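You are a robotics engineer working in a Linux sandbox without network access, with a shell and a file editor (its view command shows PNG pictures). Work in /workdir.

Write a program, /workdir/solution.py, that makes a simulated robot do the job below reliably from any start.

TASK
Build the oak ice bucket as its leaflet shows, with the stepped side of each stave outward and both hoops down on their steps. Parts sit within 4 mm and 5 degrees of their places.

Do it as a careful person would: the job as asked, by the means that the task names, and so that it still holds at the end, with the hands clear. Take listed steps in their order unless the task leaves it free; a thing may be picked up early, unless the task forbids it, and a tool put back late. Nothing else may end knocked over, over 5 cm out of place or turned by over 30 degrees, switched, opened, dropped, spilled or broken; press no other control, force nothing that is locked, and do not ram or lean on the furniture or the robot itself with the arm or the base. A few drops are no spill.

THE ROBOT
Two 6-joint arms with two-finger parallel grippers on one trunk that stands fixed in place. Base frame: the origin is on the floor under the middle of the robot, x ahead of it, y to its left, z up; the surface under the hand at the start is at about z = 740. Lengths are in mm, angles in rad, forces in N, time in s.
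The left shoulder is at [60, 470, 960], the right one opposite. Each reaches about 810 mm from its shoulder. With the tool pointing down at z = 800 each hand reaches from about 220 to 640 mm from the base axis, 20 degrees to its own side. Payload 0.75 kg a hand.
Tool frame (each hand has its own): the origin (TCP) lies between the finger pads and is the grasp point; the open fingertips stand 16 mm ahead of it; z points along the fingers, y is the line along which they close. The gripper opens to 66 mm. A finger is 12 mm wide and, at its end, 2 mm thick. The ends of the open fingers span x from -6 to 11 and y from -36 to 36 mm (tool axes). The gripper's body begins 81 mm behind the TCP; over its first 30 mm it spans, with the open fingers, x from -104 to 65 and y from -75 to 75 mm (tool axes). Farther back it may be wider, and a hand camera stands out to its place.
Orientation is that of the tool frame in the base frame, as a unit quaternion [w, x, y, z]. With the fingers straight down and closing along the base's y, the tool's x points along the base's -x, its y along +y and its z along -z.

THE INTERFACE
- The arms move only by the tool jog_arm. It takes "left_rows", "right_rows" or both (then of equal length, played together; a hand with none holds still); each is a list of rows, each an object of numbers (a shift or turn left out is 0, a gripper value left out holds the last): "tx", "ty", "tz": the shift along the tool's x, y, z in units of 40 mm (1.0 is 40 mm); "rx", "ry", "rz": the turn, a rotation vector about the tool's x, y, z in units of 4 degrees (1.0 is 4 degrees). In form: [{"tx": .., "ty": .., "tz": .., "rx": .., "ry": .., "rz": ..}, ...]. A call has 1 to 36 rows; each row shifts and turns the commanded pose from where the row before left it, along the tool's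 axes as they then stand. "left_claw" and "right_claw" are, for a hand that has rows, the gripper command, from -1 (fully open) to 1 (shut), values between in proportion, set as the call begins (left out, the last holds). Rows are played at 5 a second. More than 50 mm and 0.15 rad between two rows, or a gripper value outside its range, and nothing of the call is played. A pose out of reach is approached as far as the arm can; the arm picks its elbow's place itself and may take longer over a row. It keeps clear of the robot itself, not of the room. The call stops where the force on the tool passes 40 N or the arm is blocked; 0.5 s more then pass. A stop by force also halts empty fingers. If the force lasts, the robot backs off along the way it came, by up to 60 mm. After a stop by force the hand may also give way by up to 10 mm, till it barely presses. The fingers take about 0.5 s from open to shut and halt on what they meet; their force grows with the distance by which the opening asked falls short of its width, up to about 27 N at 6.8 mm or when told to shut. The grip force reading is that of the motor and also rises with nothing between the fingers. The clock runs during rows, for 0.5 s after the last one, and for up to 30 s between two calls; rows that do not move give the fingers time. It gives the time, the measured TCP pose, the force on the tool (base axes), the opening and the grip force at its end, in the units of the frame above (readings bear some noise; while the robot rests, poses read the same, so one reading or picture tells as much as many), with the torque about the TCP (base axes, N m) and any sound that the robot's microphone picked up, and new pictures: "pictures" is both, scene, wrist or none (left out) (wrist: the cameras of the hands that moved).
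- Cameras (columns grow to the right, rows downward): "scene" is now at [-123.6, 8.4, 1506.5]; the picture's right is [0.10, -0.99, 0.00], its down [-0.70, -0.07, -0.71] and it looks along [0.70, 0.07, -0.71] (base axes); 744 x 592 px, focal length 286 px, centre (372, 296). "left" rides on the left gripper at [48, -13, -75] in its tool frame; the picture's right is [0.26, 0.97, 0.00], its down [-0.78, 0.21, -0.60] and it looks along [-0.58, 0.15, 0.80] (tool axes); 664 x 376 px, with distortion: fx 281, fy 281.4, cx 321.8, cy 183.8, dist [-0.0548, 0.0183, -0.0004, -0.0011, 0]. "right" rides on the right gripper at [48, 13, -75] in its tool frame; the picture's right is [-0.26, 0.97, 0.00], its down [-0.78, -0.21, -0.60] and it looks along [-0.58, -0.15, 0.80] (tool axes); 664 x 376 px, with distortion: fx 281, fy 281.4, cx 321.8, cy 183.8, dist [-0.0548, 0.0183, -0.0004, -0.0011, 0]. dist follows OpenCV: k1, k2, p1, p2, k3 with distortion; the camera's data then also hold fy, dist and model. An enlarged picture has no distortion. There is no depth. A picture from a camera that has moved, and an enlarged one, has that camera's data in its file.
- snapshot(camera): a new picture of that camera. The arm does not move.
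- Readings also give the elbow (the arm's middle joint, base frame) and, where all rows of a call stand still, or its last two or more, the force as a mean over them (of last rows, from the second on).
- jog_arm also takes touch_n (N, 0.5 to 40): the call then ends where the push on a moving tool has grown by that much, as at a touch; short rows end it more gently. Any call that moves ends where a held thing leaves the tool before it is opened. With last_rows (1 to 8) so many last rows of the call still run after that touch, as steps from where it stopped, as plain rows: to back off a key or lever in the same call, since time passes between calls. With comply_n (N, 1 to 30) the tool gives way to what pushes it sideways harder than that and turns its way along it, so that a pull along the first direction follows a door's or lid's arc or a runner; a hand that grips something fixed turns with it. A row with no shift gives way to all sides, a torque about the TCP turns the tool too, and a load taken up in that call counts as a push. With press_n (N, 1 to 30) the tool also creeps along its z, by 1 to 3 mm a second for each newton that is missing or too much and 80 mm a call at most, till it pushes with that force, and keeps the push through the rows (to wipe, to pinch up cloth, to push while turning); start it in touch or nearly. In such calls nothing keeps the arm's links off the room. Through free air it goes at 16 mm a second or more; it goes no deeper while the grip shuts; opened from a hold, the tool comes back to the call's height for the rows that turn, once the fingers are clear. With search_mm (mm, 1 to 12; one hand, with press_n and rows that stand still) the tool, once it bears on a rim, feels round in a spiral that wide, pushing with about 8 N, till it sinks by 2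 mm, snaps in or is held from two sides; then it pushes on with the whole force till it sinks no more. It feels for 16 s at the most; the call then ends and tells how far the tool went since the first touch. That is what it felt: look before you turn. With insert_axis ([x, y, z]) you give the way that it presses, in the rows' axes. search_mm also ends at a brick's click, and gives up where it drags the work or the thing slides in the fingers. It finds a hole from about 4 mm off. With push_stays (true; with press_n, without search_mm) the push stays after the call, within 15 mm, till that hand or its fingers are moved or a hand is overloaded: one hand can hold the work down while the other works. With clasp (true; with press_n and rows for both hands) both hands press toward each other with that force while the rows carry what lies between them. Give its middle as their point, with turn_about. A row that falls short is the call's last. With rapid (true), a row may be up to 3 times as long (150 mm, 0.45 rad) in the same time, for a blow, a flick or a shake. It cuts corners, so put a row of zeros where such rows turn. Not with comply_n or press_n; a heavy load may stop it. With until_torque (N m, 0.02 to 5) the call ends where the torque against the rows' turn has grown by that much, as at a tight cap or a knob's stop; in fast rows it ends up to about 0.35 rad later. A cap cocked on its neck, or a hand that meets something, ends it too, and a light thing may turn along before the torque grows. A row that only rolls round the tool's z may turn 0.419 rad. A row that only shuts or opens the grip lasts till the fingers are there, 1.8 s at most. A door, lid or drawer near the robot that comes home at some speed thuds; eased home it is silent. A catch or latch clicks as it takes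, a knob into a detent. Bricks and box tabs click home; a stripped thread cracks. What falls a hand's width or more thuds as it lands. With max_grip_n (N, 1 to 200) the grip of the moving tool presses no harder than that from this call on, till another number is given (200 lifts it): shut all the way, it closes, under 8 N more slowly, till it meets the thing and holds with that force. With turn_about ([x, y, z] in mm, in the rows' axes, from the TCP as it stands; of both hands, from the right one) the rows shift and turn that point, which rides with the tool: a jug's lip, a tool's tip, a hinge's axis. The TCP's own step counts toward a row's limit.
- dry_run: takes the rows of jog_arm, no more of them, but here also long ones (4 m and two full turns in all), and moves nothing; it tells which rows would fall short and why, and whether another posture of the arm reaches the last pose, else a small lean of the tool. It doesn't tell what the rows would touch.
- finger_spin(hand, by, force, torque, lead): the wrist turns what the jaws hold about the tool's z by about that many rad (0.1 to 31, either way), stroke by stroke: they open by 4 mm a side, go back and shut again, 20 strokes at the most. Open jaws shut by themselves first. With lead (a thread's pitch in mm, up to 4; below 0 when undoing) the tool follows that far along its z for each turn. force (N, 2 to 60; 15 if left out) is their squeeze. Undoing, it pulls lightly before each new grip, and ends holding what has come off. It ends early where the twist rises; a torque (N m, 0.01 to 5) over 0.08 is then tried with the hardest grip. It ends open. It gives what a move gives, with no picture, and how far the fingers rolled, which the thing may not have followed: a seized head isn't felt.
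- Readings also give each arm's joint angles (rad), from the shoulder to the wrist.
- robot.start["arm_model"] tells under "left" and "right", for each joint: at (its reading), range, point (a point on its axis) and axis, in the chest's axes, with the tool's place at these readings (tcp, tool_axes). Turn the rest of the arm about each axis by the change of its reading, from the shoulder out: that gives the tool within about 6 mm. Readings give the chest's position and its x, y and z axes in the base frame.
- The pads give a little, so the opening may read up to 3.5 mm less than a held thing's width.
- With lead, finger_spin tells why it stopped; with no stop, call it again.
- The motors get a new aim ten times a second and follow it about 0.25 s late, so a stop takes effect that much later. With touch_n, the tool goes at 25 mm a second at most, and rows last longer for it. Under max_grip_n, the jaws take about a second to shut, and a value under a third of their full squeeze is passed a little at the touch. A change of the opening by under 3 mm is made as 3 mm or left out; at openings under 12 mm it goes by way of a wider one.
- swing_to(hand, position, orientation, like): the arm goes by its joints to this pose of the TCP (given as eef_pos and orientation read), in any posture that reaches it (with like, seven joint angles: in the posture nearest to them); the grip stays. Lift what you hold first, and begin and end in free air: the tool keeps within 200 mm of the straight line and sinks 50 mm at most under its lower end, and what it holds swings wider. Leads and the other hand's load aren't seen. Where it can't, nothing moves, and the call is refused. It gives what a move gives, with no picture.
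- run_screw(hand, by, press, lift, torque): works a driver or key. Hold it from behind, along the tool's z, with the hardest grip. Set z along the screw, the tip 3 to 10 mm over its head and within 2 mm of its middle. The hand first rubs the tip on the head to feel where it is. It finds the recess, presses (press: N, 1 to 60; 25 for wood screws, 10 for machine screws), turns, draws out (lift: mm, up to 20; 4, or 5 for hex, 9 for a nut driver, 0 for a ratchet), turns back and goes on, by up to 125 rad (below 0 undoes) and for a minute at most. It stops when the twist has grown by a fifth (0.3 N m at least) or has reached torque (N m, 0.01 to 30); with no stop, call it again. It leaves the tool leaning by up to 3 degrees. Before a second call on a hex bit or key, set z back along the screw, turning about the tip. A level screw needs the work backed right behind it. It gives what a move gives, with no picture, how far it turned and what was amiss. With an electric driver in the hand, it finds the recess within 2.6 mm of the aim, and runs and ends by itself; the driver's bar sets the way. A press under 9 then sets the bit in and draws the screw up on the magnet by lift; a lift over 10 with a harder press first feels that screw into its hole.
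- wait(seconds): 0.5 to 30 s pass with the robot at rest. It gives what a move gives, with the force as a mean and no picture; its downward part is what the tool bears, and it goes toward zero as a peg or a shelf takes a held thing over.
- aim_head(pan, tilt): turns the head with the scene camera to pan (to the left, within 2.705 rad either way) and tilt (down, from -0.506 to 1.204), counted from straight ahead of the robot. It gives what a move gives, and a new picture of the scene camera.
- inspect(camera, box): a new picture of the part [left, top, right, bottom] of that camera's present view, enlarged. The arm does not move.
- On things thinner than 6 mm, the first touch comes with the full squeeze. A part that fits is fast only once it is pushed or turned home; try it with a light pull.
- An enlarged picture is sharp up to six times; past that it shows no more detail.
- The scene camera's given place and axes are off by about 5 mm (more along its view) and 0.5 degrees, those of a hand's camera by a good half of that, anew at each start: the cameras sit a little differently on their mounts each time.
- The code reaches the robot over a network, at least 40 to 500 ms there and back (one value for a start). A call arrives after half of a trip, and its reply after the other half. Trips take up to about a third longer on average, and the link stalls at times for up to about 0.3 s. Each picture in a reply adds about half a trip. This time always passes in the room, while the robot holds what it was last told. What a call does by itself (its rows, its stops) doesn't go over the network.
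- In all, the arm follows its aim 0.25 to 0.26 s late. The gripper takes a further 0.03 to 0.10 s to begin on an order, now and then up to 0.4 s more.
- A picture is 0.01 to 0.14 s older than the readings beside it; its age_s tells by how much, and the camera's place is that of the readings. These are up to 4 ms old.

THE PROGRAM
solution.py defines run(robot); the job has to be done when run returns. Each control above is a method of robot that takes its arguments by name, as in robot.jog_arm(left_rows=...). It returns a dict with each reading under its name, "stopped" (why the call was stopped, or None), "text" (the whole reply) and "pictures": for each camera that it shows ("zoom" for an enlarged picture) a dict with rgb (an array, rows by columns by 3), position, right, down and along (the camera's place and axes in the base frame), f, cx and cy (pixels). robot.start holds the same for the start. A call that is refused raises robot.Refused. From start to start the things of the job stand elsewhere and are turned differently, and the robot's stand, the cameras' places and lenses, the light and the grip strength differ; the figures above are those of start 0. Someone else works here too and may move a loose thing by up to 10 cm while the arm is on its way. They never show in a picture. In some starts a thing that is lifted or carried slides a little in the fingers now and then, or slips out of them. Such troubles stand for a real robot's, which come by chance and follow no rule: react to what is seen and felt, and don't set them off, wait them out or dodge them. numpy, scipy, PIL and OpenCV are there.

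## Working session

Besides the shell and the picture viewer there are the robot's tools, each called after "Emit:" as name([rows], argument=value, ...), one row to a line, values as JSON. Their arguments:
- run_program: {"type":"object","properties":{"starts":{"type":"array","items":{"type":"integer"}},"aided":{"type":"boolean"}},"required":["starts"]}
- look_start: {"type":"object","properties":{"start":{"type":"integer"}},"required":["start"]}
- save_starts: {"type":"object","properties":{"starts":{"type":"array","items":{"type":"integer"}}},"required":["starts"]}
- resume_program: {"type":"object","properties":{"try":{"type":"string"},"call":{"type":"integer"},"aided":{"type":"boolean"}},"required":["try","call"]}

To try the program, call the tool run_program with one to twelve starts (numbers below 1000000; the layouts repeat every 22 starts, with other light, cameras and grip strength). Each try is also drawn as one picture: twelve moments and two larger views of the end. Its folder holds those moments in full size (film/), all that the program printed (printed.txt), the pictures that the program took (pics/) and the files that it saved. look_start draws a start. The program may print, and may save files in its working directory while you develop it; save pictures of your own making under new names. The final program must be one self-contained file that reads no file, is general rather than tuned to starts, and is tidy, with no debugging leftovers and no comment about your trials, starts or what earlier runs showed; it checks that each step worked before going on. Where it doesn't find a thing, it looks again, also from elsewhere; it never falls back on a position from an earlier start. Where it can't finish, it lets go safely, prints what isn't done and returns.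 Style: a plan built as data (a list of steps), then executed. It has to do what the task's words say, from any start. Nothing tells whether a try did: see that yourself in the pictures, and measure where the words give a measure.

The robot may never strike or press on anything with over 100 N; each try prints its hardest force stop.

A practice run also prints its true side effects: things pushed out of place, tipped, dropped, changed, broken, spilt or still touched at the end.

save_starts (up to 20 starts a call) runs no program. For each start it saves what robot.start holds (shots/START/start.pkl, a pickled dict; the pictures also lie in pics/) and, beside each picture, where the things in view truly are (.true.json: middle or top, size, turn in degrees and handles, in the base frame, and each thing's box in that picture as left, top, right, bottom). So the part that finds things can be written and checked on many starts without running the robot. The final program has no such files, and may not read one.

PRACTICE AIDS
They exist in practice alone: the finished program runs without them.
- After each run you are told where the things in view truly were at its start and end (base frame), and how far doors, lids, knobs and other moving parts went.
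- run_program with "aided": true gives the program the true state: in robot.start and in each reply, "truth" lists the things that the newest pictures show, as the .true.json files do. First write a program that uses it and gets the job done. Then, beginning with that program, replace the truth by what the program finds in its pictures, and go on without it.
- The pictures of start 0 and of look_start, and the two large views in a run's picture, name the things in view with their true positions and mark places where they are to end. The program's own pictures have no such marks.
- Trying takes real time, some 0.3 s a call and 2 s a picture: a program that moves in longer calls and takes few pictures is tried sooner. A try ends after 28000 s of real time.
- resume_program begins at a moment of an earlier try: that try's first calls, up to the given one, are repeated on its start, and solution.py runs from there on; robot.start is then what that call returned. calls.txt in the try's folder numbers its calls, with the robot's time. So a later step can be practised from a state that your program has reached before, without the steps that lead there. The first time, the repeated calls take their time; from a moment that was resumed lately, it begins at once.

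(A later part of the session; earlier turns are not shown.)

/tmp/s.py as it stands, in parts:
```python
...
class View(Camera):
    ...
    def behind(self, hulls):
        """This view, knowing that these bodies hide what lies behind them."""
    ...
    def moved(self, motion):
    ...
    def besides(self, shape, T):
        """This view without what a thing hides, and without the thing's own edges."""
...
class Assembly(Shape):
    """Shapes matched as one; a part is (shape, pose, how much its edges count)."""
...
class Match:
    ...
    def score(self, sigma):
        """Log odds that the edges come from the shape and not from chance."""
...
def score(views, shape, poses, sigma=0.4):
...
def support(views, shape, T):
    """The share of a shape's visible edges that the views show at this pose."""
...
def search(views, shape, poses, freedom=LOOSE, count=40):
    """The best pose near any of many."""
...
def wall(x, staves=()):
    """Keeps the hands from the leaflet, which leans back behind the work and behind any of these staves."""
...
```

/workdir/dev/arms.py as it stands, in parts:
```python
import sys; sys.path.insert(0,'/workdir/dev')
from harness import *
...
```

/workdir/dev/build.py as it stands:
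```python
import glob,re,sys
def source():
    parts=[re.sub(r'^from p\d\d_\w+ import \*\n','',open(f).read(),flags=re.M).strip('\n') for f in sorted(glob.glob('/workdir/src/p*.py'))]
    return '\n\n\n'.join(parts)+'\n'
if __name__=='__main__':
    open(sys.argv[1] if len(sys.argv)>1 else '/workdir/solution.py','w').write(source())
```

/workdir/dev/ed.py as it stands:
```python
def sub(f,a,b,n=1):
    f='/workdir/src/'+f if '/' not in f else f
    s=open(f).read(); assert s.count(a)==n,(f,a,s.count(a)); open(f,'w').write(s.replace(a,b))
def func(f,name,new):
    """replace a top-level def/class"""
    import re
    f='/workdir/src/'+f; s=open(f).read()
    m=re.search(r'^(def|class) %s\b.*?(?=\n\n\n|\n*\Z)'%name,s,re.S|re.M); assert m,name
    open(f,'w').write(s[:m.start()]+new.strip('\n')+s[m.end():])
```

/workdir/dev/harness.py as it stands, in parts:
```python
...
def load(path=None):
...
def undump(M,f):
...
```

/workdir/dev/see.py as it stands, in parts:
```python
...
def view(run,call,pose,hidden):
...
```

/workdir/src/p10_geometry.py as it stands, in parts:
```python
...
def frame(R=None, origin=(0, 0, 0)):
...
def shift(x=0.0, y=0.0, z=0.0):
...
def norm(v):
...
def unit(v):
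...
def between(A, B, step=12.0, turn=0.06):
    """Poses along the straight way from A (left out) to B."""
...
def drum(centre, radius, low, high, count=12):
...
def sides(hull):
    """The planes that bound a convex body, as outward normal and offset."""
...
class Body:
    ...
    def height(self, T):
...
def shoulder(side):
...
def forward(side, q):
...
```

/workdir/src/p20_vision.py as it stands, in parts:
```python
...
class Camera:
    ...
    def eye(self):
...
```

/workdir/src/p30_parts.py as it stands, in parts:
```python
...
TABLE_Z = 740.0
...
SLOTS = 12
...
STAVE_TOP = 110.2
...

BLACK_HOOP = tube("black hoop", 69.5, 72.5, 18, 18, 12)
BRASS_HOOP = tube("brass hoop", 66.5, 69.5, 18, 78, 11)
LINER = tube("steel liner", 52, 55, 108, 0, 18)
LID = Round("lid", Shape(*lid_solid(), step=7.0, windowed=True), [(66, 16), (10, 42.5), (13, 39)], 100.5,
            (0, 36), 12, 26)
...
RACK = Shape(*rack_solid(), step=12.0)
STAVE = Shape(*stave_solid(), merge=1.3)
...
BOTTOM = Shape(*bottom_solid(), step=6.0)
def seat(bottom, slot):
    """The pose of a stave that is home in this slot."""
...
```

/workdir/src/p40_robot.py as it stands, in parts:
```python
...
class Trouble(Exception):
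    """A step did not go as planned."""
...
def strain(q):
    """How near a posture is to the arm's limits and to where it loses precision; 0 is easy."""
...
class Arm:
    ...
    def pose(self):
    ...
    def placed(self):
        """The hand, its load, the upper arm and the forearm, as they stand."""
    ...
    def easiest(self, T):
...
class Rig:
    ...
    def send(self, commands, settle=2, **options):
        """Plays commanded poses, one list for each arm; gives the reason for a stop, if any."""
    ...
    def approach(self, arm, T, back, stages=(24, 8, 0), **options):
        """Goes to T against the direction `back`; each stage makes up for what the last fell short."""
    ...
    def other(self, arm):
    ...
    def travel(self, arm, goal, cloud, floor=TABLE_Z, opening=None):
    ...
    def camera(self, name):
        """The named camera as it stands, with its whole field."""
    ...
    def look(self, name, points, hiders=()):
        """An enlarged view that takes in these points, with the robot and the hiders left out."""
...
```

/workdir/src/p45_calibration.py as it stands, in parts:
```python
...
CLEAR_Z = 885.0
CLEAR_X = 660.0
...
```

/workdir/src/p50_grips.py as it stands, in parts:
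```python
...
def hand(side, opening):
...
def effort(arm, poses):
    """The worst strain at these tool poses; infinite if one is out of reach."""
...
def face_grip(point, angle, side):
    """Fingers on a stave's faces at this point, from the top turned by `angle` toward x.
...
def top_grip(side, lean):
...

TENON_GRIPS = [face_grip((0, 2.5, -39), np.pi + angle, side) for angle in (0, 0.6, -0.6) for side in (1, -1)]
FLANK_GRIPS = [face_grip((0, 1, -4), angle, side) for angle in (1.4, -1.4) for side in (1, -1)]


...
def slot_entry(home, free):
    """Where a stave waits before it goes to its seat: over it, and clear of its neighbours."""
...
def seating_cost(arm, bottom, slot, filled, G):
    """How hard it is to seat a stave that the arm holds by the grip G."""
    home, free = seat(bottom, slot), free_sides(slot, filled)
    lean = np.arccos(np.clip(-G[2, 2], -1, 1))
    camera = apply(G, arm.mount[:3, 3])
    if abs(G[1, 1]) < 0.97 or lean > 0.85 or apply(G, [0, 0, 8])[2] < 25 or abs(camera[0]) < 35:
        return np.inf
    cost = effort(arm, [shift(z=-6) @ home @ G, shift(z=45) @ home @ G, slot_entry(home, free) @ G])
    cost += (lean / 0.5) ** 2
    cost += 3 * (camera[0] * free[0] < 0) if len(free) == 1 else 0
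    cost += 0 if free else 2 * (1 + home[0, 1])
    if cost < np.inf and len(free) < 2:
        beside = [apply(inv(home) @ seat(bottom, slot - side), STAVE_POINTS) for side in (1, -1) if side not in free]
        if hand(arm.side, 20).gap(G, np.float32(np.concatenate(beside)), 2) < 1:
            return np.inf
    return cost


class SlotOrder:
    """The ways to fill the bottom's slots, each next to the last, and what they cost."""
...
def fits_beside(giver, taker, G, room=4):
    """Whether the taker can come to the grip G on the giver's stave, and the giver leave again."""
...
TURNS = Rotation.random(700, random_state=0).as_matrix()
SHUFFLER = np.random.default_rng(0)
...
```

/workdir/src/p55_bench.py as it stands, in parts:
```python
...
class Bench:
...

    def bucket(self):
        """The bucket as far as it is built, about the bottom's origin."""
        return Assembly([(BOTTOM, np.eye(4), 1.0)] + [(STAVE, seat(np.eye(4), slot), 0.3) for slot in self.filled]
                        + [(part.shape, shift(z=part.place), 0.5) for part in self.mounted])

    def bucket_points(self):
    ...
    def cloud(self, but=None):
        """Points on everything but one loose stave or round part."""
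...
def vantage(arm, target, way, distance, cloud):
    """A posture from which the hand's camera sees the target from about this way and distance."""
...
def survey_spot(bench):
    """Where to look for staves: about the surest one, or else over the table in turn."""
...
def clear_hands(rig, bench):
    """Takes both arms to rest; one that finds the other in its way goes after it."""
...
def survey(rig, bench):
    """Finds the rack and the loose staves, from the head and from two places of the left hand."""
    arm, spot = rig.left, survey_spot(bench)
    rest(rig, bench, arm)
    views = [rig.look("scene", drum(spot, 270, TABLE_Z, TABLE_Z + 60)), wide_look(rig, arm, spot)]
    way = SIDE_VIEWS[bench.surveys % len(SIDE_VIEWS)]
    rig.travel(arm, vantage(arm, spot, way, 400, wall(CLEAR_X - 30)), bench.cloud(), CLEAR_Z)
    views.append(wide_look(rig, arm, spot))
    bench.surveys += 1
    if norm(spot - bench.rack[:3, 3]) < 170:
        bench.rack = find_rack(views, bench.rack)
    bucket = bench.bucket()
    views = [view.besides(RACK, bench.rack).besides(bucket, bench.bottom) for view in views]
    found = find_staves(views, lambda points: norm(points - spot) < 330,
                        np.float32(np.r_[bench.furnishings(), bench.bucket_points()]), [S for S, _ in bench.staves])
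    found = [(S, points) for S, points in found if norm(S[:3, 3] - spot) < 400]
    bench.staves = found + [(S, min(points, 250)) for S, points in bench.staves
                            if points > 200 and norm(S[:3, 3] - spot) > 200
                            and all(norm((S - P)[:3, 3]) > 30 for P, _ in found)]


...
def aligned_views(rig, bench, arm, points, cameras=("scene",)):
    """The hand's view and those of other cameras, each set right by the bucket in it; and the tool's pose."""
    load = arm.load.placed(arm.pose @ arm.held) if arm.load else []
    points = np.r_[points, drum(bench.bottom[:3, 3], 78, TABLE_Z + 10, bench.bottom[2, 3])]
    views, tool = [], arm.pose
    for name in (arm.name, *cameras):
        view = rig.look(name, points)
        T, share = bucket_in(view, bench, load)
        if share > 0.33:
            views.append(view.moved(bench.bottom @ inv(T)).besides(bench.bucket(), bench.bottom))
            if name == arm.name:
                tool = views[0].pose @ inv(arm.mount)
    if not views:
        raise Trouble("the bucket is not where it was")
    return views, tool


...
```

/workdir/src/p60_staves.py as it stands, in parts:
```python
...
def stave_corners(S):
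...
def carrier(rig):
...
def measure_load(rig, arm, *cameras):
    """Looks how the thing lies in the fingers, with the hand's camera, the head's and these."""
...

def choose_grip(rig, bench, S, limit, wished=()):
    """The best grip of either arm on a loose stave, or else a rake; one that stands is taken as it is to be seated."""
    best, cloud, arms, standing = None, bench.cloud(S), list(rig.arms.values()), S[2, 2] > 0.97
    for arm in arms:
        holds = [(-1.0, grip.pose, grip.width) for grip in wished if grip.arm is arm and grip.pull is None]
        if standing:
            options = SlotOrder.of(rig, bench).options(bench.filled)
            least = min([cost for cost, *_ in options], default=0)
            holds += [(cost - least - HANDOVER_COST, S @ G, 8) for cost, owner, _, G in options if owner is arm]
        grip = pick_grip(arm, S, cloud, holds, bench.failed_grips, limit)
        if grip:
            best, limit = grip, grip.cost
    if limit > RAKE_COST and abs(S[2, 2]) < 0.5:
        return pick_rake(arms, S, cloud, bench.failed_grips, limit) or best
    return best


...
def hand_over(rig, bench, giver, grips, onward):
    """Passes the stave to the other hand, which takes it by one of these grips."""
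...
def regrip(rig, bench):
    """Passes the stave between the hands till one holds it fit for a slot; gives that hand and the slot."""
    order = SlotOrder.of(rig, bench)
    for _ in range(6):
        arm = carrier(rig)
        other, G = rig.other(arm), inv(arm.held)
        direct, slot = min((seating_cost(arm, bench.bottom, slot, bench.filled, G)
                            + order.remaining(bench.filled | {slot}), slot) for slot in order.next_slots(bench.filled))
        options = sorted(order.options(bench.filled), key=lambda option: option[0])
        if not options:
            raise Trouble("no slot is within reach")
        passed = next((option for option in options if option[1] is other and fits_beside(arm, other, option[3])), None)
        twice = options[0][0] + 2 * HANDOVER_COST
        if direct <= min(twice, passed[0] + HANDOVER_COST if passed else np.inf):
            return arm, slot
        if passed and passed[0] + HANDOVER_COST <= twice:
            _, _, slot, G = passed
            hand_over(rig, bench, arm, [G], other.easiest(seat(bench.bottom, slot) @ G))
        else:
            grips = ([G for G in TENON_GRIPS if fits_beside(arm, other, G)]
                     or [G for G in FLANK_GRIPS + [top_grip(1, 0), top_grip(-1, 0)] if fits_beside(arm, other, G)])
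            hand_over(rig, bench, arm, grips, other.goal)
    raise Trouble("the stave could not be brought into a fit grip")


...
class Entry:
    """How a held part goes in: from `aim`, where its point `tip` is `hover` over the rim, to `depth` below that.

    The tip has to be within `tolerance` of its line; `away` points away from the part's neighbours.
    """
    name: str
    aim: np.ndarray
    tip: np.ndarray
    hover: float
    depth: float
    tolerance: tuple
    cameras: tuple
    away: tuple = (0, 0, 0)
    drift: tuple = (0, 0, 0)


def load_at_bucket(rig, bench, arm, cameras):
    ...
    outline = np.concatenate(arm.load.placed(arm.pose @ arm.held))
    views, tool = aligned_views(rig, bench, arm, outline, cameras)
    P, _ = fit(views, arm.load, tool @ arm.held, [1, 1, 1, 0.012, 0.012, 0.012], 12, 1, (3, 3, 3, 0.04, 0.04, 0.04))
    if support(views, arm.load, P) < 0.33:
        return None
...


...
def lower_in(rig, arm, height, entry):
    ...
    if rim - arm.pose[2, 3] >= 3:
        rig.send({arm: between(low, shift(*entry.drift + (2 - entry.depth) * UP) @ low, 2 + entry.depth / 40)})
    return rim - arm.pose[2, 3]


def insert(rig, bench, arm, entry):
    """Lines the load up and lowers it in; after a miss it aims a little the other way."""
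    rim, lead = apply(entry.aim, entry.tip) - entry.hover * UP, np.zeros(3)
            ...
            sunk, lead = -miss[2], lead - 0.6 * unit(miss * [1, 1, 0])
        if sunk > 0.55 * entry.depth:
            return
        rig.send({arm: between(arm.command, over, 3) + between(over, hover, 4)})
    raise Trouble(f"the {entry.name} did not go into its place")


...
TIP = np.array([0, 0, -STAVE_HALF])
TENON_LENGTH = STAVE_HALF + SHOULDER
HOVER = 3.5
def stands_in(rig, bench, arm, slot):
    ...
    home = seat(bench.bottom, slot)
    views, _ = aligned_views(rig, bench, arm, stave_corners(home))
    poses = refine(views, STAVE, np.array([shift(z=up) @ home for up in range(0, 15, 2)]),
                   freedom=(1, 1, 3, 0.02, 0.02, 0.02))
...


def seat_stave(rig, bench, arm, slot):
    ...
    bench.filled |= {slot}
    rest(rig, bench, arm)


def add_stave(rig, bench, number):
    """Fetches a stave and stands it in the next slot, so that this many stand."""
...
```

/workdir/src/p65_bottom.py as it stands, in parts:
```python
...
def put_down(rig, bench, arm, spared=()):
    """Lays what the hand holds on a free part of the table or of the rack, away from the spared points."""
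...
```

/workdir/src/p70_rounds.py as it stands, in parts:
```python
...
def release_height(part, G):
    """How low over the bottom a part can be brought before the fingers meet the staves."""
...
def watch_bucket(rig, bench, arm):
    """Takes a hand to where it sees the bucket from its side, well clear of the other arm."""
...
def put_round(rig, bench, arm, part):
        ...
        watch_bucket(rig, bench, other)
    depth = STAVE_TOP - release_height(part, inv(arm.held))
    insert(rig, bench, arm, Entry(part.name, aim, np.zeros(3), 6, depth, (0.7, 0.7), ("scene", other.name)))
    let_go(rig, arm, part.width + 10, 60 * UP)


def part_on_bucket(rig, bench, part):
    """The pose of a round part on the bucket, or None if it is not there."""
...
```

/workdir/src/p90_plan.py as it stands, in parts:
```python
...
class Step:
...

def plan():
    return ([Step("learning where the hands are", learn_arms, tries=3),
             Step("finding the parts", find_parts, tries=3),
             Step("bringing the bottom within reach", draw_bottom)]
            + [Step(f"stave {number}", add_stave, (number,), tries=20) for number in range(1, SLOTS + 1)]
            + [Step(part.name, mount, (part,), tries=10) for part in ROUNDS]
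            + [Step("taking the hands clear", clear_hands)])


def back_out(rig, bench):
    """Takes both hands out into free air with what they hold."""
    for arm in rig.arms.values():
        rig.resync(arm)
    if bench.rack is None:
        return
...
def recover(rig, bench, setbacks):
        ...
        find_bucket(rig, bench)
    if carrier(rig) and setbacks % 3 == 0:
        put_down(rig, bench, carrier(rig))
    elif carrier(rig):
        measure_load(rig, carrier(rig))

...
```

```bash
cd /workdir/dev; cat > /tmp/e4.py <<'EOF'
import sys; sys.path.insert(0,'/workdir/dev')
from ed import *
# --- bench
sub('p55_bench.py','''    def bucket(self):
        """The bucket as far as it is built, about the bottom's origin."""
        return Assembly([(BOTTOM, np.eye(4), 1.0)] + [(STAVE, seat(np.eye(4), slot), 0.3) for slot in self.filled]
                        + [(part.shape, shift(z=part.place), 0.5) for part in self.mounted])
''','''    def bucket(self, but=None):
        """The bucket as far as it is built, but for one slot's stave, about the bottom's origin."""
        return Assembly([(BOTTOM, np.eye(4), 1.0)]
                        + [(STAVE, seat(np.eye(4), slot), 0.3) for slot in self.filled - {but}]
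                        + [(part.shape, shift(z=part.place), 0.5) for part in self.mounted])

    def besides_bucket(self, views):
        bucket = self.bucket()
        return [view.besides(bucket, self.bottom) for view in views]
''')
func('p55_bench.py','rest','''
def overlook(arm, spot):
    return vantage(arm, spot, (0, 0.8, 1), 410, wall(CLEAR_X - 30))


def rest(rig, bench, arm):
    """Takes an arm out of the other's way; if it can, the left one waits where it overlooks the staves."""
    aside = arm.side * bench.bottom[1, 3] + 240
    goal = overlook(arm, survey_spot(bench)) if arm.name == "left" and len(bench.filled) < SLOTS else None
    if goal is None or forward(arm.side, goal)[1, 3] < aside:
        goal = arm.easiest(frame(DOWN, (310, max(330, aside) * arm.side, 1040)))
    rig.travel(arm, goal, bench.cloud(), TABLE_Z + 40)
''')
sub('p55_bench.py','''    rest(rig, bench, arm)
    views = [rig.look("scene", drum(spot, 270''','''    rig.travel(arm, overlook(arm, spot), bench.cloud(), TABLE_Z + 40)
    views = [rig.look("scene", drum(spot, 270''')
sub('p55_bench.py','''    bucket = bench.bucket()
    views = [view.besides(RACK, bench.rack).besides(bucket, bench.bottom) for view in views]
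''','''    views = bench.besides_bucket([view.besides(RACK, bench.rack) for view in views])
''')
sub('p55_bench.py','views.append(view.moved(bench.bottom @ inv(T)).besides(bench.bucket(), bench.bottom))','views.append(view.moved(bench.bottom @ inv(T)))')
# --- staves
sub('p60_staves.py','''    views, tool = aligned_views(rig, bench, arm, outline, cameras)
''','''    views, tool = aligned_views(rig, bench, arm, outline, cameras)
    views = bench.besides_bucket(views)
''')
sub('p60_staves.py','''    views, _ = aligned_views(rig, bench, arm, stave_corners(home))
''','''    views = bench.besides_bucket(aligned_views(rig, bench, arm, stave_corners(home))[0])
''')
sub('p60_staves.py','''            grips = ([G for G in TENON_GRIPS if fits_beside(arm, other, G)]
                     or [G for G in FLANK_GRIPS + [top_grip(1, 0), top_grip(-1, 0)] if fits_beside(arm, other, G)])
            hand_over(rig, bench, arm, grips, other.goal)''','''            kinds = ([G for G in kind if fits_beside(arm, other, G)] for kind in PASSING_GRIPS)
            hand_over(rig, bench, arm, next(filter(None, kinds), []), other.goal)''')
sub('p50_grips.py','''TENON_GRIPS = [face_grip((0, 2.5, -39), np.pi + angle, side) for angle in (0, 0.6, -0.6) for side in (1, -1)]
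FLANK_GRIPS = [face_grip((0, 1, -4), angle, side) for angle in (1.4, -1.4) for side in (1, -1)]
''','''# Grips for holding a stave between two hand-overs, the better kinds first: tenon end, flank, top.
PASSING_GRIPS = [[face_grip((0, 2.5, -39), np.pi + angle, side) for angle in (0, 0.6, -0.6) for side in (1, -1)],
                 [face_grip((0, 1, -4), angle, side) for angle in (1.4, -1.4) for side in (1, -1)],
                 [top_grip(side, 0) for side in (1, -1)]]
''')
sub('p50_grips.py','''    cost = effort(arm, [shift(z=-6) @ home @ G, shift(z=45) @ home @ G, slot_entry(home, free) @ G])
''','''    spare = shift(*12 * unit((home[:3, 3] - shoulder(arm.side)) * [1, 1, 0]))
    cost = effort(arm, [P @ G for P in (shift(z=-6) @ home, spare @ shift(z=40) @ home, slot_entry(home, free))])
''')
sub('p60_staves.py','''def choose_grip(rig''','''def show_stave(rig, bench, arm):
    """Holds the stave up broadside to the head's camera."""
    spot = np.array([380, 260 * arm.side, 1020])
    sight, options = unit(spot - rig.camera("scene").pose[:3, 3]), []
    for R in TURNS:
        T = frame(R, spot) @ inv(arm.held)
        q = arm.easiest(T)
        if q is not None and hand(arm.side, 36).height(T) > CLEAR_Z:
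            facing = 3 * abs(sight @ R[:, 2]) - abs(sight @ R[:, 1]) + 3 * max(0, sight @ T[:3, 2])
            options.append((strain(q) + facing + SHUFFLER.random(), q))
    if options:
        rig.travel(arm, min(options, key=lambda option: option[0])[1], bench.cloud(), TABLE_Z + 40)


def choose_grip(rig''')
sub('p60_staves.py','''    The tip has to be within `tolerance` of its line; `away` points away from the part's neighbours.
    """''','''    The tip has to be within `tolerance` of its line; `away` points away from the part's neighbours;
    `push` leads on past the depth, to press the part home.
    """''')
sub('p60_staves.py','''    drift: tuple = (0, 0, 0)''','''    push: tuple = (0, 0, 0)''')
sub('p60_staves.py','''        rig.send({arm: between(low, shift(*entry.drift + (2 - entry.depth) * UP) @ low, 2 + entry.depth / 40)})''',
'''        home = shift(*entry.push - max(0, entry.depth - 7) * UP) @ low
        rig.send({arm: between(low, home, 2 + entry.depth / 40)})''')
sub('p60_staves.py','''    """Lines the load up and lowers it in; after a miss it aims a little the other way."""''','''    """Lines the load up and lowers it in; gives how far it has sunk. After a miss it aims a little the other way."""''')
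sub('p60_staves.py','''        if sunk > 0.55 * entry.depth:
            return
''','''        if sunk > max(0.55 * entry.depth, 3):
            return sunk
''')
sub('p60_staves.py','''    insert(rig, bench, arm,
           Entry("stave", aim, TIP, HOVER, TENON_LENGTH, (0.55, 0.45), ("scene",), away, -2.5 * home[:3, 1]))''',
'''    push = -2.5 * home[:3, 1] - 5 * UP
    insert(rig, bench, arm, Entry("stave", aim, TIP, HOVER, TENON_LENGTH, (0.55, 0.45), ("scene",), away, push))''')
# --- rounds
sub('p30_parts.py','69.5, 72.5, 18, 18, 12)','69.5, 72.5, 18, 18, 11)')
sub('p30_parts.py','66.5, 69.5, 18, 78, 11)','66.5, 69.5, 18, 78, 10)')
sub('p70_rounds.py','''    insert(rig, bench, arm, Entry(part.name, aim, np.zeros(3), 6, depth, (0.7, 0.7), ("scene", other.name)))
''','''    sunk = insert(rig, bench, arm, Entry(part.name, aim, np.zeros(3), 6, depth, (0.7, 0.7), ("scene", other.name)))
    if part is not LID and sunk > depth + 1:  # fingers that open among the staves can catch one
        arm.goal = arm.joints
        rig.approach(arm, shift(z=sunk - depth) @ arm.pose, UP, (0, 0))
''')
func('p70_rounds.py','part_on_bucket','''
def views_of_bucket(rig, bench):
    """Views of the bucket from the head and from both its sides."""
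    for arm in sorted(rig.arms.values(), key=lambda arm: norm((arm.pose - bench.bottom)[:2, 3])):
        with contextlib.suppress(NoWay):
            watch_bucket(rig, bench, arm)
    return aligned_views(rig, bench, rig.right, drum(bench.bottom[:3, 3], 78, 800, 925), ("scene", "left"))[0]


def count_staves(rig, bench):
    """Looks that every stave still stands; till a hoop is on, a missing one can be stood again."""
    if len(bench.filled) == SLOTS:
        views = views_of_bucket(rig, bench)
        clear_hands(rig, bench)

        def points(bucket):
            return score([view.behind(bucket.placed(bench.bottom)) for view in views], bucket, bench.bottom[None], 1)[0]

        whole = points(bench.bucket())
        bench.filled -= {slot for slot in range(SLOTS) if points(bench.bucket(but=slot)) > whole + 20}
    while len(bench.filled) < SLOTS:
        if bench.mounted:
            raise Trouble("a stave has come out")
        add_stave(rig, bench, SLOTS)


def part_on_bucket(rig, bench, part):
    """The pose of a round part on the bucket, or None if it is not there."""
    views = bench.besides_bucket(views_of_bucket(rig, bench))
    leans = (-0.12, -0.06, 0, 0.06, 0.12) if part is not LINER else (0,)
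    poses = [bench.bottom @ frame(rot([a, b, 0]), (0, 0, z)) for a in leans for b in leans
             for z in np.arange(part.place, STAVE_TOP + 8, 3)]
    P = search(views, part.shape, np.array(poses), (3, 3, 6, 0.08, 0.08, 1e-4))
    return P if support(views, part.shape, P) > 0.35 else None
''')
func('p90_plan.py','plan','''
def plan():
    return [Step("learning where the hands are", learn_arms, tries=3),
            Step("finding the parts", find_parts, tries=3),
            Step("bringing the bottom within reach", draw_bottom),
            *(Step(f"stave {number}", add_stave, (number,), tries=20) for number in range(1, SLOTS + 1)),
            Step("counting the staves", count_staves, tries=20),
            Step("black hoop", mount, (BLACK_HOOP,), tries=10),
            Step("brass hoop", mount, (BRASS_HOOP,), tries=10),
            Step("counting the staves under the hoops", count_staves, tries=3),
            Step("steel liner", mount, (LINER,), tries=10),
            Step("lid", mount, (LID,), tries=10),
            Step("taking the hands clear", clear_hands)]
''')
sub('p90_plan.py','''    if carrier(rig) and setbacks % 3 == 0:
        put_down(rig, bench, carrier(rig))
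    elif carrier(rig):
        measure_load(rig, carrier(rig))''','''    arm = carrier(rig)
    if arm and setbacks % 3 == 0:
        put_down(rig, bench, arm)
    elif arm:
        if arm.load is STAVE:
            show_stave(rig, bench, arm)
        measure_load(rig, arm)''')
EOF
python /tmp/e4.py; grep -n "TENON_GRIPS\|FLANK_GRIPS\|CLEAR_Z =\|CLEAR_X =" ../src/*.py; cat ../src/p65_bottom.py | sed -n '22,100p'
```

```text
../src/p45_calibration.py:4:CLEAR_Z = 885.0
../src/p45_calibration.py:5:CLEAR_X = 660.0
    bench.rounds.update({part.name: arm.pose @ arm.held for part in ROUNDS if part.shape is arm.load})
    let_go(rig, arm, arm.width + 16, -arm.pose[:3, 2] * STAND_OFF)


def lane(bench):
    """The bottom's way to where both arms reach all its slots, as points; and the loose staves on it."""
    start, best = bench.bottom[:2, 3], None
    rack = cKDTree(apply(bench.rack, RACK_POINTS)[:, :2])
    tray = cKDTree(np.concatenate([np.linspace(A[:2, 3], B[:2, 3], 12) for A in bench.rounds.values()
                                   for B in bench.rounds.values()] or [[[0, -900]]]))
    staves = [(S, cKDTree(apply(S, STAVE_POINTS[::7])[:, :2])) for S, points in bench.staves if points > 260]
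    nearest = min(max(bench.front - 10, 385), start[0])
    for end in itertools.product(np.linspace(nearest, start[0], 8), start[1] + np.arange(-30, 61, 10)):
        way = np.linspace(start, end, 12)
        blocking = [S for S, edge in staves if edge.query(way[1:])[0].min() < min(88, edge.query(start)[0] - 1)]
        cost = (max(0, end[0] - 400) / 14) ** 1.5 + abs(end[1] - start[1]) / 20 + 4 * len(blocking)
        cost += 3 * (norm(way[-1] - start) > 1) + 100 * (1 < norm(way[-1] - start) < 25)
        for things, room in ((rack, 105), (tray, 180)):
            cost += max(0, min(room, things.query(start)[0]) - things.query(way)[0].min())
        if best is None or cost < best[0]:
            best = cost, way, blocking
    return best[1:]


def rim_grip(rig, bench, travel):
    """An arm and a tool pose with one finger in a slot and one outside the rim, to pull the bottom by."""
    options, cloud = [], bench.cloud()
    cloud = cloud[cloud[:, 2] > bench.bottom[2, 3] + 1]
    tilts = np.arange(-3, 4) * 0.14
    for arm, slot, tilt, flip in itertools.product(rig.arms.values(), range(SLOTS), tilts, (0, np.pi)):
        home = seat(bench.bottom, slot)
        T = home @ fingertips_at((0, 9, SHOULDER - 8), tilt, flip)
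        poses = [T, shift(z=60) @ T, shift(*travel) @ T]
        cost = effort(arm, poses) + 6 * (1 - home[:3, 1] @ unit(travel)) + 8 * tilt ** 2
        if cost < 20:
            cost += max(0, 25 - min(hand(arm.side, 16).gap(P, cloud) for P in poses))
            options.append((cost, arm, T))
    if not options:
        raise Trouble("the bottom's rim is out of reach")
    return min(options, key=lambda option: option[0])[1:]


def draw_bottom(rig, bench):
    """Clears the way for the bottom and slides it to where both arms reach its slots."""
    if carrier(rig):
        put_down(rig, bench, carrier(rig))
    for _ in range(8):
        find_bucket(rig, bench)
        way, blocking = lane(bench)
        travel = np.r_[way[-1] - way[0], 0]
        if norm(travel) < 1:
            return
        if blocking:
            grips = [(S, grip) for S in blocking if (grip := choose_grip(rig, bench, S, 16))]
            take_stave(rig, bench, *(grips[0] if grips else choose_stave(rig, bench)))
            if carrier(rig):
                put_down(rig, bench, carrier(rig), [drum(spot, 95, TABLE_Z + 5, TABLE_Z + 30, 40) for spot in way])
            clear_hands(rig, bench)
            continue
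        arm, T = rim_grip(rig, bench, travel)
        rest(rig, bench, rig.other(arm))
        rig.travel(arm, arm.solve(shift(z=60) @ T, arm.easiest(T)), bench.cloud(), opening=16)
        rig.approach(arm, T, UP, (30, 14, 10, 0))
        if shortfall(arm, T) < 4.5:
            rig.grip(arm, 0)
            lag = np.zeros(3)
            for share in np.r_[np.linspace(0, 1, int(norm(travel) / 35) + 2)[1:], 1]:
                if not 3 < arm.width < 13 or rig.straight(arm, shift(*travel * share + lag) @ T, 6, settle=1):
                    break
                lag = np.clip(lag + 0.7 * (travel * share + T[:3, 3] - arm.pose[:3, 3]) * [1, 1, 0], -40, 40)
            bench.bottom = shift(*(arm.pose - T)[:2, 3]) @ bench.bottom
            rig.straight(arm, shift(z=9) @ arm.pose, 5)
            rig.send({arm: between(arm.command, shift(z=25) @ arm.command, 8)}, **arm.claw(13))
        rig.back_off(arm, 50 * UP)
        rest(rig, bench, arm)
    raise Trouble("the bottom could not be brought within reach")
```

```bash
cd /workdir/dev; cat > /tmp/e5.py <<'EOF'
import sys; sys.path.insert(0,'/workdir/dev')
from ed import *
sub('p70_rounds.py','depth = STAVE_TOP - release_height(part, inv(arm.held))','depth = max(3, STAVE_TOP - release_height(part, inv(arm.held)))')
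EOF
python /tmp/e5.py; cat > /tmp/t.py <<'EOF'
import sys; sys.path.insert(0,'/workdir/dev')
from harness import *
import glob
M=load(); np.set_printoptions(precision=2)
for run in sorted(glob.glob('/workdir/runs/021_*')+glob.glob('/workdir/runs/019_*')):
    f=sorted(glob.glob(run+'/ck/*.pkl'),key=lambda f:int(os.path.basename(f)[:-4]))
    try: rig,bench,_=undump(M,open(f[len(f)//2],'rb'))
    except Exception as e: print(run,e); continue
    o=M.SlotOrder(list(rig.arms.values()),bench.bottom); filled=frozenset(); seq=[]
    tot=o.remaining(filled)
    while len(filled)<12:
        c,arm,slot,G=min(o.options(filled),key=lambda e:e[0]+0.8*(e[1].name=='left')); 
        seq.append('%s%d/%.0f(%.1f)'%(arm.name[0],slot,np.degrees(np.arccos(-G[2,2])),c-o.remaining(filled|{slot}))); filled|={slot}
    print(run[-11:],bench.bottom[:2,3].round(),'%.1f'%tot,' '.join(seq))
rig,bench,_=undump(M,open('/workdir/runs/021_start16/ck/838.pkl','rb'))
def tr(arm,q,*a,**k):
    T=M.forward(arm.side,q); S=T@arm.held; s=M.unit(S[:3,3]-rig.camera('scene').pose[:3,3]); print(q,T[:3,3].round(),'z.s %.2f y.s %.2f tool %.2f'%(s@S[:3,2],s@S[:3,1],s@T[:3,2]))
rig.travel=tr
for i in range(3): M.show_stave(rig,bench,rig.right)
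EOF
python /tmp/t.py
```

```text
/019_start0 [444.  46.] 10.2 l0/26(0.8) l1/9(0.2) l2/0(0.1) l3/0(0.0) l4/0(0.0) l5/0(0.0) r11/26(1.0) r6/17(0.4) r10/17(0.6) r9/17(0.4) l8/17(0.4) r7/17(0.8)
/019_start1 [379.  82.] 8.3 l10/0(0.0) l11/0(0.0) l0/0(0.0) l1/0(0.0) r9/17(0.6) r8/17(0.4) r7/17(0.6) l2/0(0.0) l3/0(0.0) r4/17(0.7) l6/0(0.0) r5/17(0.4)
/019_start2 [386. 124.] 9.6 l2/0(0.0) l1/0(0.0) l3/0(0.0) l4/0(0.0) l5/0(0.0) l6/0(0.0) l7/0(0.0) l8/0(0.0) l9/0(0.0) l10/0(0.0) l11/0(0.0) l0/0(0.0)
/019_start3 [375. -20.] 3.1 r1/26(0.8) r0/9(0.1) l2/9(0.1) l3/0(0.0) r4/17(0.4) r5/9(0.1) r11/0(0.0) r10/0(0.0) r9/0(0.0) r8/0(0.0) r7/0(0.0) r6/0(0.0)
/019_start5 [373.  43.] 5.0 l1/0(0.0) r0/17(0.4) r11/9(0.1) l2/0(0.0) l3/0(0.0) l4/0(0.0) l5/0(0.0) r6/9(0.3) r10/0(0.0) r9/0(0.0) r8/0(0.0) r7/9(0.1)
/019_start6 [394.  28.] 5.2 r8/26(1.0) r7/17(0.4) l9/9(0.1) r6/9(0.1) r5/0(0.0) r4/0(0.0) r3/0(0.0) l10/0(0.0) l11/0(0.0) l0/0(0.0) r1/17(0.4) r2/9(0.1)
/019_start7 [398.  15.] 4.6 r8/17(0.4) l9/17(0.4) l10/9(0.1) r7/9(0.1) r6/0(0.0) r5/0(0.0) r4/0(0.0) l11/0(0.0) l0/0(0.0) r1/17(0.4) r2/9(0.1) r3/0(0.0)
/019_start8 [418. -20.] 4.5 r0/17(0.7) l1/17(0.6) l2/9(0.2) l3/9(0.1) r11/9(0.1) r4/17(0.4) r5/9(0.1) r10/0(0.0) r9/0(0.0) r8/0(0.0) r7/0(0.0) r6/0(0.0)
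/019_start9 [404.   8.] 4.6 l0/17(0.4) l1/9(0.1) l2/0(0.0) l3/0(0.0) r4/17(0.4) r5/9(0.1) r11/17(0.4) r10/9(0.1) r9/0(0.0) r8/0(0.0) r7/0(0.0) r6/0(0.0)
021_start10 [431.  37.] 8.1 r5/34(1.4) l6/17(0.4) l7/9(0.1) l8/0(0.0) l9/0(0.0) r4/17(0.4) r3/17(0.4) r2/9(0.2) r1/0(0.5) l10/0(0.0) r11/17(0.4) r0/9(0.3)
021_start11 [412.  77.] 9.8 l0/9(0.1) r11/26(1.1) l1/0(0.0) l2/0(0.0) l3/0(0.0) l4/0(0.0) l5/0(0.0) r10/26(0.8) r9/17(0.7) l8/0(0.0) l7/0(0.0) r6/17(0.7)
021_start12 [387.  37.] 5.1 r0/26(1.0) l1/0(0.0) l2/0(0.0) l3/0(0.0) l4/0(0.0) r5/17(0.4) r11/17(0.4) r10/9(0.1) r9/0(0.0) r8/0(0.0) r7/0(0.0) r6/9(0.1)
021_start13 [420.  28.] 6.2 l1/9(0.1) r0/34(1.5) r11/17(0.5) l2/0(0.0) r10/9(0.3) r9/9(0.1) l3/0(0.0) l4/0(0.0) r5/17(0.4) r8/0(0.0) r7/0(0.1) r6/9(0.1)
021_start14 [442. -28.] 6.4 r0/26(0.8) l1/26(1.2) l2/17(0.4) l3/17(0.4) r4/26(0.8) r11/9(0.1) r5/9(0.2) r10/0(0.0) r9/0(0.0) r8/0(0.0) r7/0(0.0) r6/0(0.1)
021_start15 [385.  75.] 8.2 l0/0(0.0) l1/0(0.0) l2/0(0.0) l3/0(0.0) l4/0(0.0) l5/0(0.0) r6/17(0.4) r11/26(0.8) r10/17(0.4) r9/17(0.4) r8/17(0.7) r7/17(0.8)
021_start16 [372. -47.] 1.8 r1/17(0.4) r0/9(0.1) l2/9(0.1) r3/17(0.4) r4/0(0.1) r5/0(0.0) r11/0(0.0) r10/0(0.0) r9/0(0.0) r8/0(0.0) r7/0(0.0) r6/0(0.0)
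021_start19 [432. 115.] 11.3 l0/9(0.1) r11/34(2.0) l1/0(0.0) l2/0(0.0) l3/0(0.0) l4/0(0.0) l5/0(0.0) l10/17(0.4) l9/0(0.0) l8/0(0.0) l7/0(0.0) l6/0(0.0)
/021_start4 [383. -83.] 0.5 r8/9(0.2) r7/0(0.0) r6/0(0.0) r5/0(0.0) r4/0(0.0) r3/0(0.0) r2/0(0.0) r9/9(0.3) r10/0(0.0) r11/0(0.0) r0/0(0.0) r1/0(0.0)
[-0.08  0.27  2.07  1.5   1.77  0.38] [ 391. -301. 1043.] z.s 0.05 y.s 0.92 tool -0.49
[0.02 0.27 1.7  1.14 1.73 1.21] [ 409. -283. 1051.] z.s -0.03 y.s 0.75 tool -0.33
[-0.08  0.27  2.07  1.5   1.77  0.38] [ 391. -301. 1043.] z.s 0.05 y.s 0.92 tool -0.49
```

```bash
cd /workdir; cat solution.py; wc -l src/*.py; cat dev/build.py; cat dev/harness.py
```

```text
import sys; sys.path.insert(0,'/workdir/dev')
import harness
def run(robot): harness.main(robot)
   235 src/p10_geometry.py
   347 src/p20_vision.py
   197 src/p30_parts.py
   180 src/p35_staves.py
   313 src/p40_robot.py
    72 src/p45_calibration.py
   285 src/p50_grips.py
   235 src/p55_bench.py
   410 src/p60_staves.py
    97 src/p65_bottom.py
   186 src/p70_rounds.py
    85 src/p90_plan.py
  2642 total
import glob,re,sys
def source():
    parts=[re.sub(r'^from p\d\d_\w+ import \*\n','',open(f).read(),flags=re.M).strip('\n') for f in sorted(glob.glob('/workdir/src/p*.py'))]
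    return '\n\n\n'.join(parts)+'\n'
if __name__=='__main__':
    open(sys.argv[1] if len(sys.argv)>1 else '/workdir/solution.py','w').write(source())
"""Dev wrapper: runs the built program with tracing, fit logs and checkpoints."""
import os; os.environ['OPENBLAS_NUM_THREADS']='1'
import sys,types,pickle,time,io,traceback,functools
sys.path.insert(0,'/workdir/dev')
import build,cv2,numpy as np
cv2.setNumThreads(1); np.set_printoptions(precision=1,suppress=True,linewidth=200)
def load(path=None):
    M=types.ModuleType('M'); sys.modules['M']=M; src=build.source()
    if path: open(path,'w').write(src)
    exec(compile(src,path or 'main.py','exec'),M.__dict__); return M
def desc(T): return '%s yaw %.0f tilt %.0f ny %.2f'%(T[:3,3].round(1),np.degrees(np.arctan2(T[1,0],T[0,0])),np.degrees(np.arccos(np.clip(T[2,2],-1,1))),T[2,1])
def dd(x): return np.r_[x[:3],np.degrees(x[3:])].round(1)
def consts(M):
    c={n:getattr(M,n) for n in ('STAVE','BOTTOM','RACK','BLACK_HOOP','BRASS_HOOP','LINER','LID')}
    c.update({n+'.shape':c[n].shape for n in ('BLACK_HOOP','BRASS_HOOP','LINER','LID')}); return c
def dump(M,obj,f):
    ids={id(v):k for k,v in consts(M).items()}
    class P(pickle.Pickler):
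        def persistent_id(s,o):
            if id(o) in ids: return ids[id(o)]
            if isinstance(o,(Counting,M.SlotOrder)): return 'none'
            if isinstance(o,np.ndarray) and o.dtype==np.uint8 and o.ndim==3: return 'img %d %d'%o.shape[:2]
    P(f).dump(obj)
def undump(M,f):
    c=consts(M)
    class U(pickle.Unpickler):
        def persistent_load(s,k): return None if k=='none' else np.zeros((*map(int,k.split()[1:]),3),np.uint8) if k.startswith('img') else c[k]
    return U(f).load()
class Counting:
    def __init__(s,robot,n=0): s.r,s.n,s.t=robot,n,robot.start.get('t',0); s.Refused=robot.Refused; s.start=robot.start; s.say=None; s.truth=robot.start.get('truth')
    def __getattr__(s,name):
        def f(**k):
            try: r=getattr(s.r,name)(**k)
            except s.Refused as e: s.n+=s.refused_counts; s.say('REFUSED',name,str(e)[:200]); raise
            s.n+=1; s.t=r.get('t',s.t); s.truth=r.get('truth',s.truth); s.last=r
            if r.get('stopped'): s.say('STOP',name,str(r['stopped'])[:160])
            elif name=='jog_arm' and 'short' in r.get('text',''): s.say('TEXT',[l for l in r['text'].split('\n') if 'short' in l][0][:200])
            return r
        return f
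    refused_counts=0
TRACED='learn_arms find_parts draw_bottom survey take_stave hand_over regrip seat_stave line_up lower_in stands_in put_down recover choose_stave choose_grip lane rim_grip find_bucket measure_load mount take_round put_round part_on_bucket press_down round_grip rake'.split()
def main(robot,resume=None,until=None,after=None,patch=None):
    M=load('main.py'); R=Counting(robot,resume[1] if resume else 0); out=open('trace.txt','w',buffering=1); flog=open('fits.pkl','wb'); os.makedirs('ck',exist_ok=True)
    def say(*a): print('%4d %5.0f'%(R.n,R.t),*a,file=out)
    R.say=M.say=say; M.desc,M.dd=desc,dd; state={'step':0}
    if resume:
        rig,bench,state['step']=undump(M,open('/workdir/runs/%s/ck/%d.pkl'%resume,'rb')); rig.robot=R
        for k,v in vars(M.Bench()).items(): bench.__dict__.setdefault(k,v)
    else: rig,bench=M.Rig(R),M.Bench()
    def ckpt(tag):
        with open('ck/%d.pkl'%R.n,'wb') as f: dump(M,(rig,bench,state['step']),f)
        say('ckpt',tag)
    M.ckpt=ckpt
    def short(x):
        if isinstance(x,M.Arm): return x.name
        if isinstance(x,M.Round): return x.name
        if isinstance(x,M.Grip): return 'Grip(%.1f %s w%.0f/%.0f z%s)'%(x.cost,x.arm.name,x.width,x.opening,(x.pose[:3,2]*10).round().astype(int))+('' if x.pull is None else ' pull %s'%x.pull)
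        if isinstance(x,np.ndarray): return desc(x) if x.shape==(4,4) else str(x) if x.size<7 else str(x[-1]) if x.ndim==2 and x.shape[1]==2 else '.'
        if isinstance(x,(tuple,list)): return '('+', '.join(map(short,x[:3]))+(' ..%d'%len(x) if len(x)>3 else '')+')'
        if isinstance(x,(M.Rig,M.Bench)): return ''
        return '%.2f'%x if isinstance(x,float) else str(x)
    def traced(name,f):
        @functools.wraps(f)
        def g(*a,**k):
            if name in('regrip','seat_stave','hand_over','survey','recover','take_round','put_round','part_on_bucket','press_down'): ckpt(name)
            if name in('rake','take_stave','hand_over','seat_stave','put_down','recover','mount','take_round','put_round','press_down'): say('>',name,' '.join(filter(None,map(short,a[:4]))))
            c=time.process_time(); r=f(*a,**k)
            if name=='survey': say('survey','rack',desc(bench.rack)[:27],' '.join('%d(%.0f,%.0f,%.0f)'%(p,*S[:3,3]) for S,p in bench.staves))
            elif name=='measure_load': say('  inhand',state.pop('in','')); say('  held',a[1].name,'w%.1f'%a[1].width,'G',M.inv(a[1].held)[:3,3],'z',M.inv(a[1].held)[:3,2]*10,'y',M.inv(a[1].held)[:3,1]*10)
            elif name in('learn_arms','find_bucket'): say('bottom',desc(bench.bottom))
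            elif name not in('choose_grip',) and r is not None: say('<',name,short(r),'cpu%.1f'%(time.process_time()-c))
            return r
        return g
    for n in TRACED:
        if hasattr(M,n): setattr(M,n,traced(n,getattr(M,n)))
    look=M.Rig.look
    def look2(s,*a,**k):
        v=look(s,*a,**k); v.call=R.n; return v
    M.Rig.look=look2
    support=M.support; names={id(v):k for k,v in consts(M).items()}
    def support2(views,shape,T):
        r=support(views,shape,T); fr=sys._getframe(1); fr=fr.f_back if fr.f_code.co_name=='<genexpr>' else fr; who=fr.f_code.co_name; nm=names.get(id(shape)) or (sorted(bench.filled),[p.name for p in bench.mounted])
        pickle.dump(dict(who=who,shape=nm,T=T,share=r,views=[(v.call,v.pose,np.packbits(v.hidden)) for v in views],depth=[np.uint16(np.minimum(v.depth[::2,::2],6e4)) for v in views] if who in('measure_load','offered') else None),flog); flog.flush()
        extra=''
        if who in('load_at_bucket','part_on_bucket') and shape is not M.STAVE:
            say('    %s'%who[:7],len(views),'%.2f'%r,T[:3,3]-bench.bottom[:3,3],'n',np.degrees(T[:2,2]),state.pop('b',''))
        elif who=='load_at_bucket':
            H=min((M.seat(bench.bottom,k) for k in range(12)),key=lambda H:M.norm((H-T)[:2,3])); D=M.inv(H)@T; extra='tip %s rot %s'%(M.apply(D,M.TIP)-[0,0,M.SHOULDER],np.degrees(M.rotvec(D[:3,:3])))
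            say('    at',len(views),'%.2f'%r,extra,state.pop('b',''))
        elif who=='bucket_in': state['b']=state.get('b','')[-60:]+' b%.2f%s'%(r,dd(M.difference(bench.bottom,T))[[0,1,2,5]])
        elif who=='close_in': say('    close %.2f %d'%(r,M.score(views,shape,T[None])[0]),dd(M.difference(fr.f_locals['S'],T)))
        elif who=='offered': say('    taker %.2f'%r,dd(M.difference(fr.f_locals['guess'],T)))
        elif who=='measure_load': state['in']=state.get('in','')+' %.2f/%d%s'%(r,M.score(views,shape,T[None])[0],dd(M.difference(fr.f_locals['guess'],T)))
        elif who=='stands_in': say('    stands %.2f'%r,dd(M.difference(fr.f_locals['home'],T)),state.pop('b',''))
        elif who in('find_bucket','<setcomp>') and shape is M.STAVE: r>.35 and say('    slot? %.2f'%r)
        else: say('    %s %.2f'%(who,r),desc(T))
        return r
    M.support=support2
    fs=M.find_staves
    def fs2(views,*a,**k):
        r=fs(views,*a,**k); pickle.dump(dict(who='survey',shape='STAVE',T=[T for T,_ in r],share=[p for _,p in r],views=[(v.call,v.pose,np.packbits(v.hidden)) for v in views]),flog); flog.flush(); return r
    M.find_staves=fs2
    sf=M.shortfall
    def sf2(arm,T):
        say('    reach',arm.name,dd(M.inv(T)[:3,:3].repeat(1,0) is None or M.difference(np.eye(4),M.inv(T)@arm.pose))); return sf(arm,T)
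    M.shortfall=sf2
    gr=M.Rig.grip
    def gr2(s,arm,o,**k):
        r=gr(s,arm,o,**k)
        if o==0: say('    shut',arm.name,'%.1f'%arm.width)
        return r
    M.Rig.grip=gr2
    M.print=lambda *a:say('PRINT',*a,state.pop('in',''))
    if patch: patch(M,rig,bench)
    try:
        steps=M.plan()
        for n in range(state['step'],len(steps) if until is None else min(until,len(steps))):
            state['step']=n; say('=====',steps[n].name,'cpu %.0f'%time.process_time()); ckpt('step')
            if not M.perform(rig,bench,steps[n]): say('FAILED'); print('FAILED',steps[n].name); M.give_up(rig,bench); break
        else:
            state['step']+=1; ckpt('end')
            if after: after(M,rig,bench)
    except Exception: say(traceback.format_exc()); print(traceback.format_exc()[-200:])
    import resource; print('filled',len(bench.filled),'mounted',len(bench.mounted),'t %.0f calls %d cpu %.0f rss %d'%(R.t,R.n,time.process_time(),resource.getrusage(resource.RUSAGE_SELF).ru_maxrss/1024))
```

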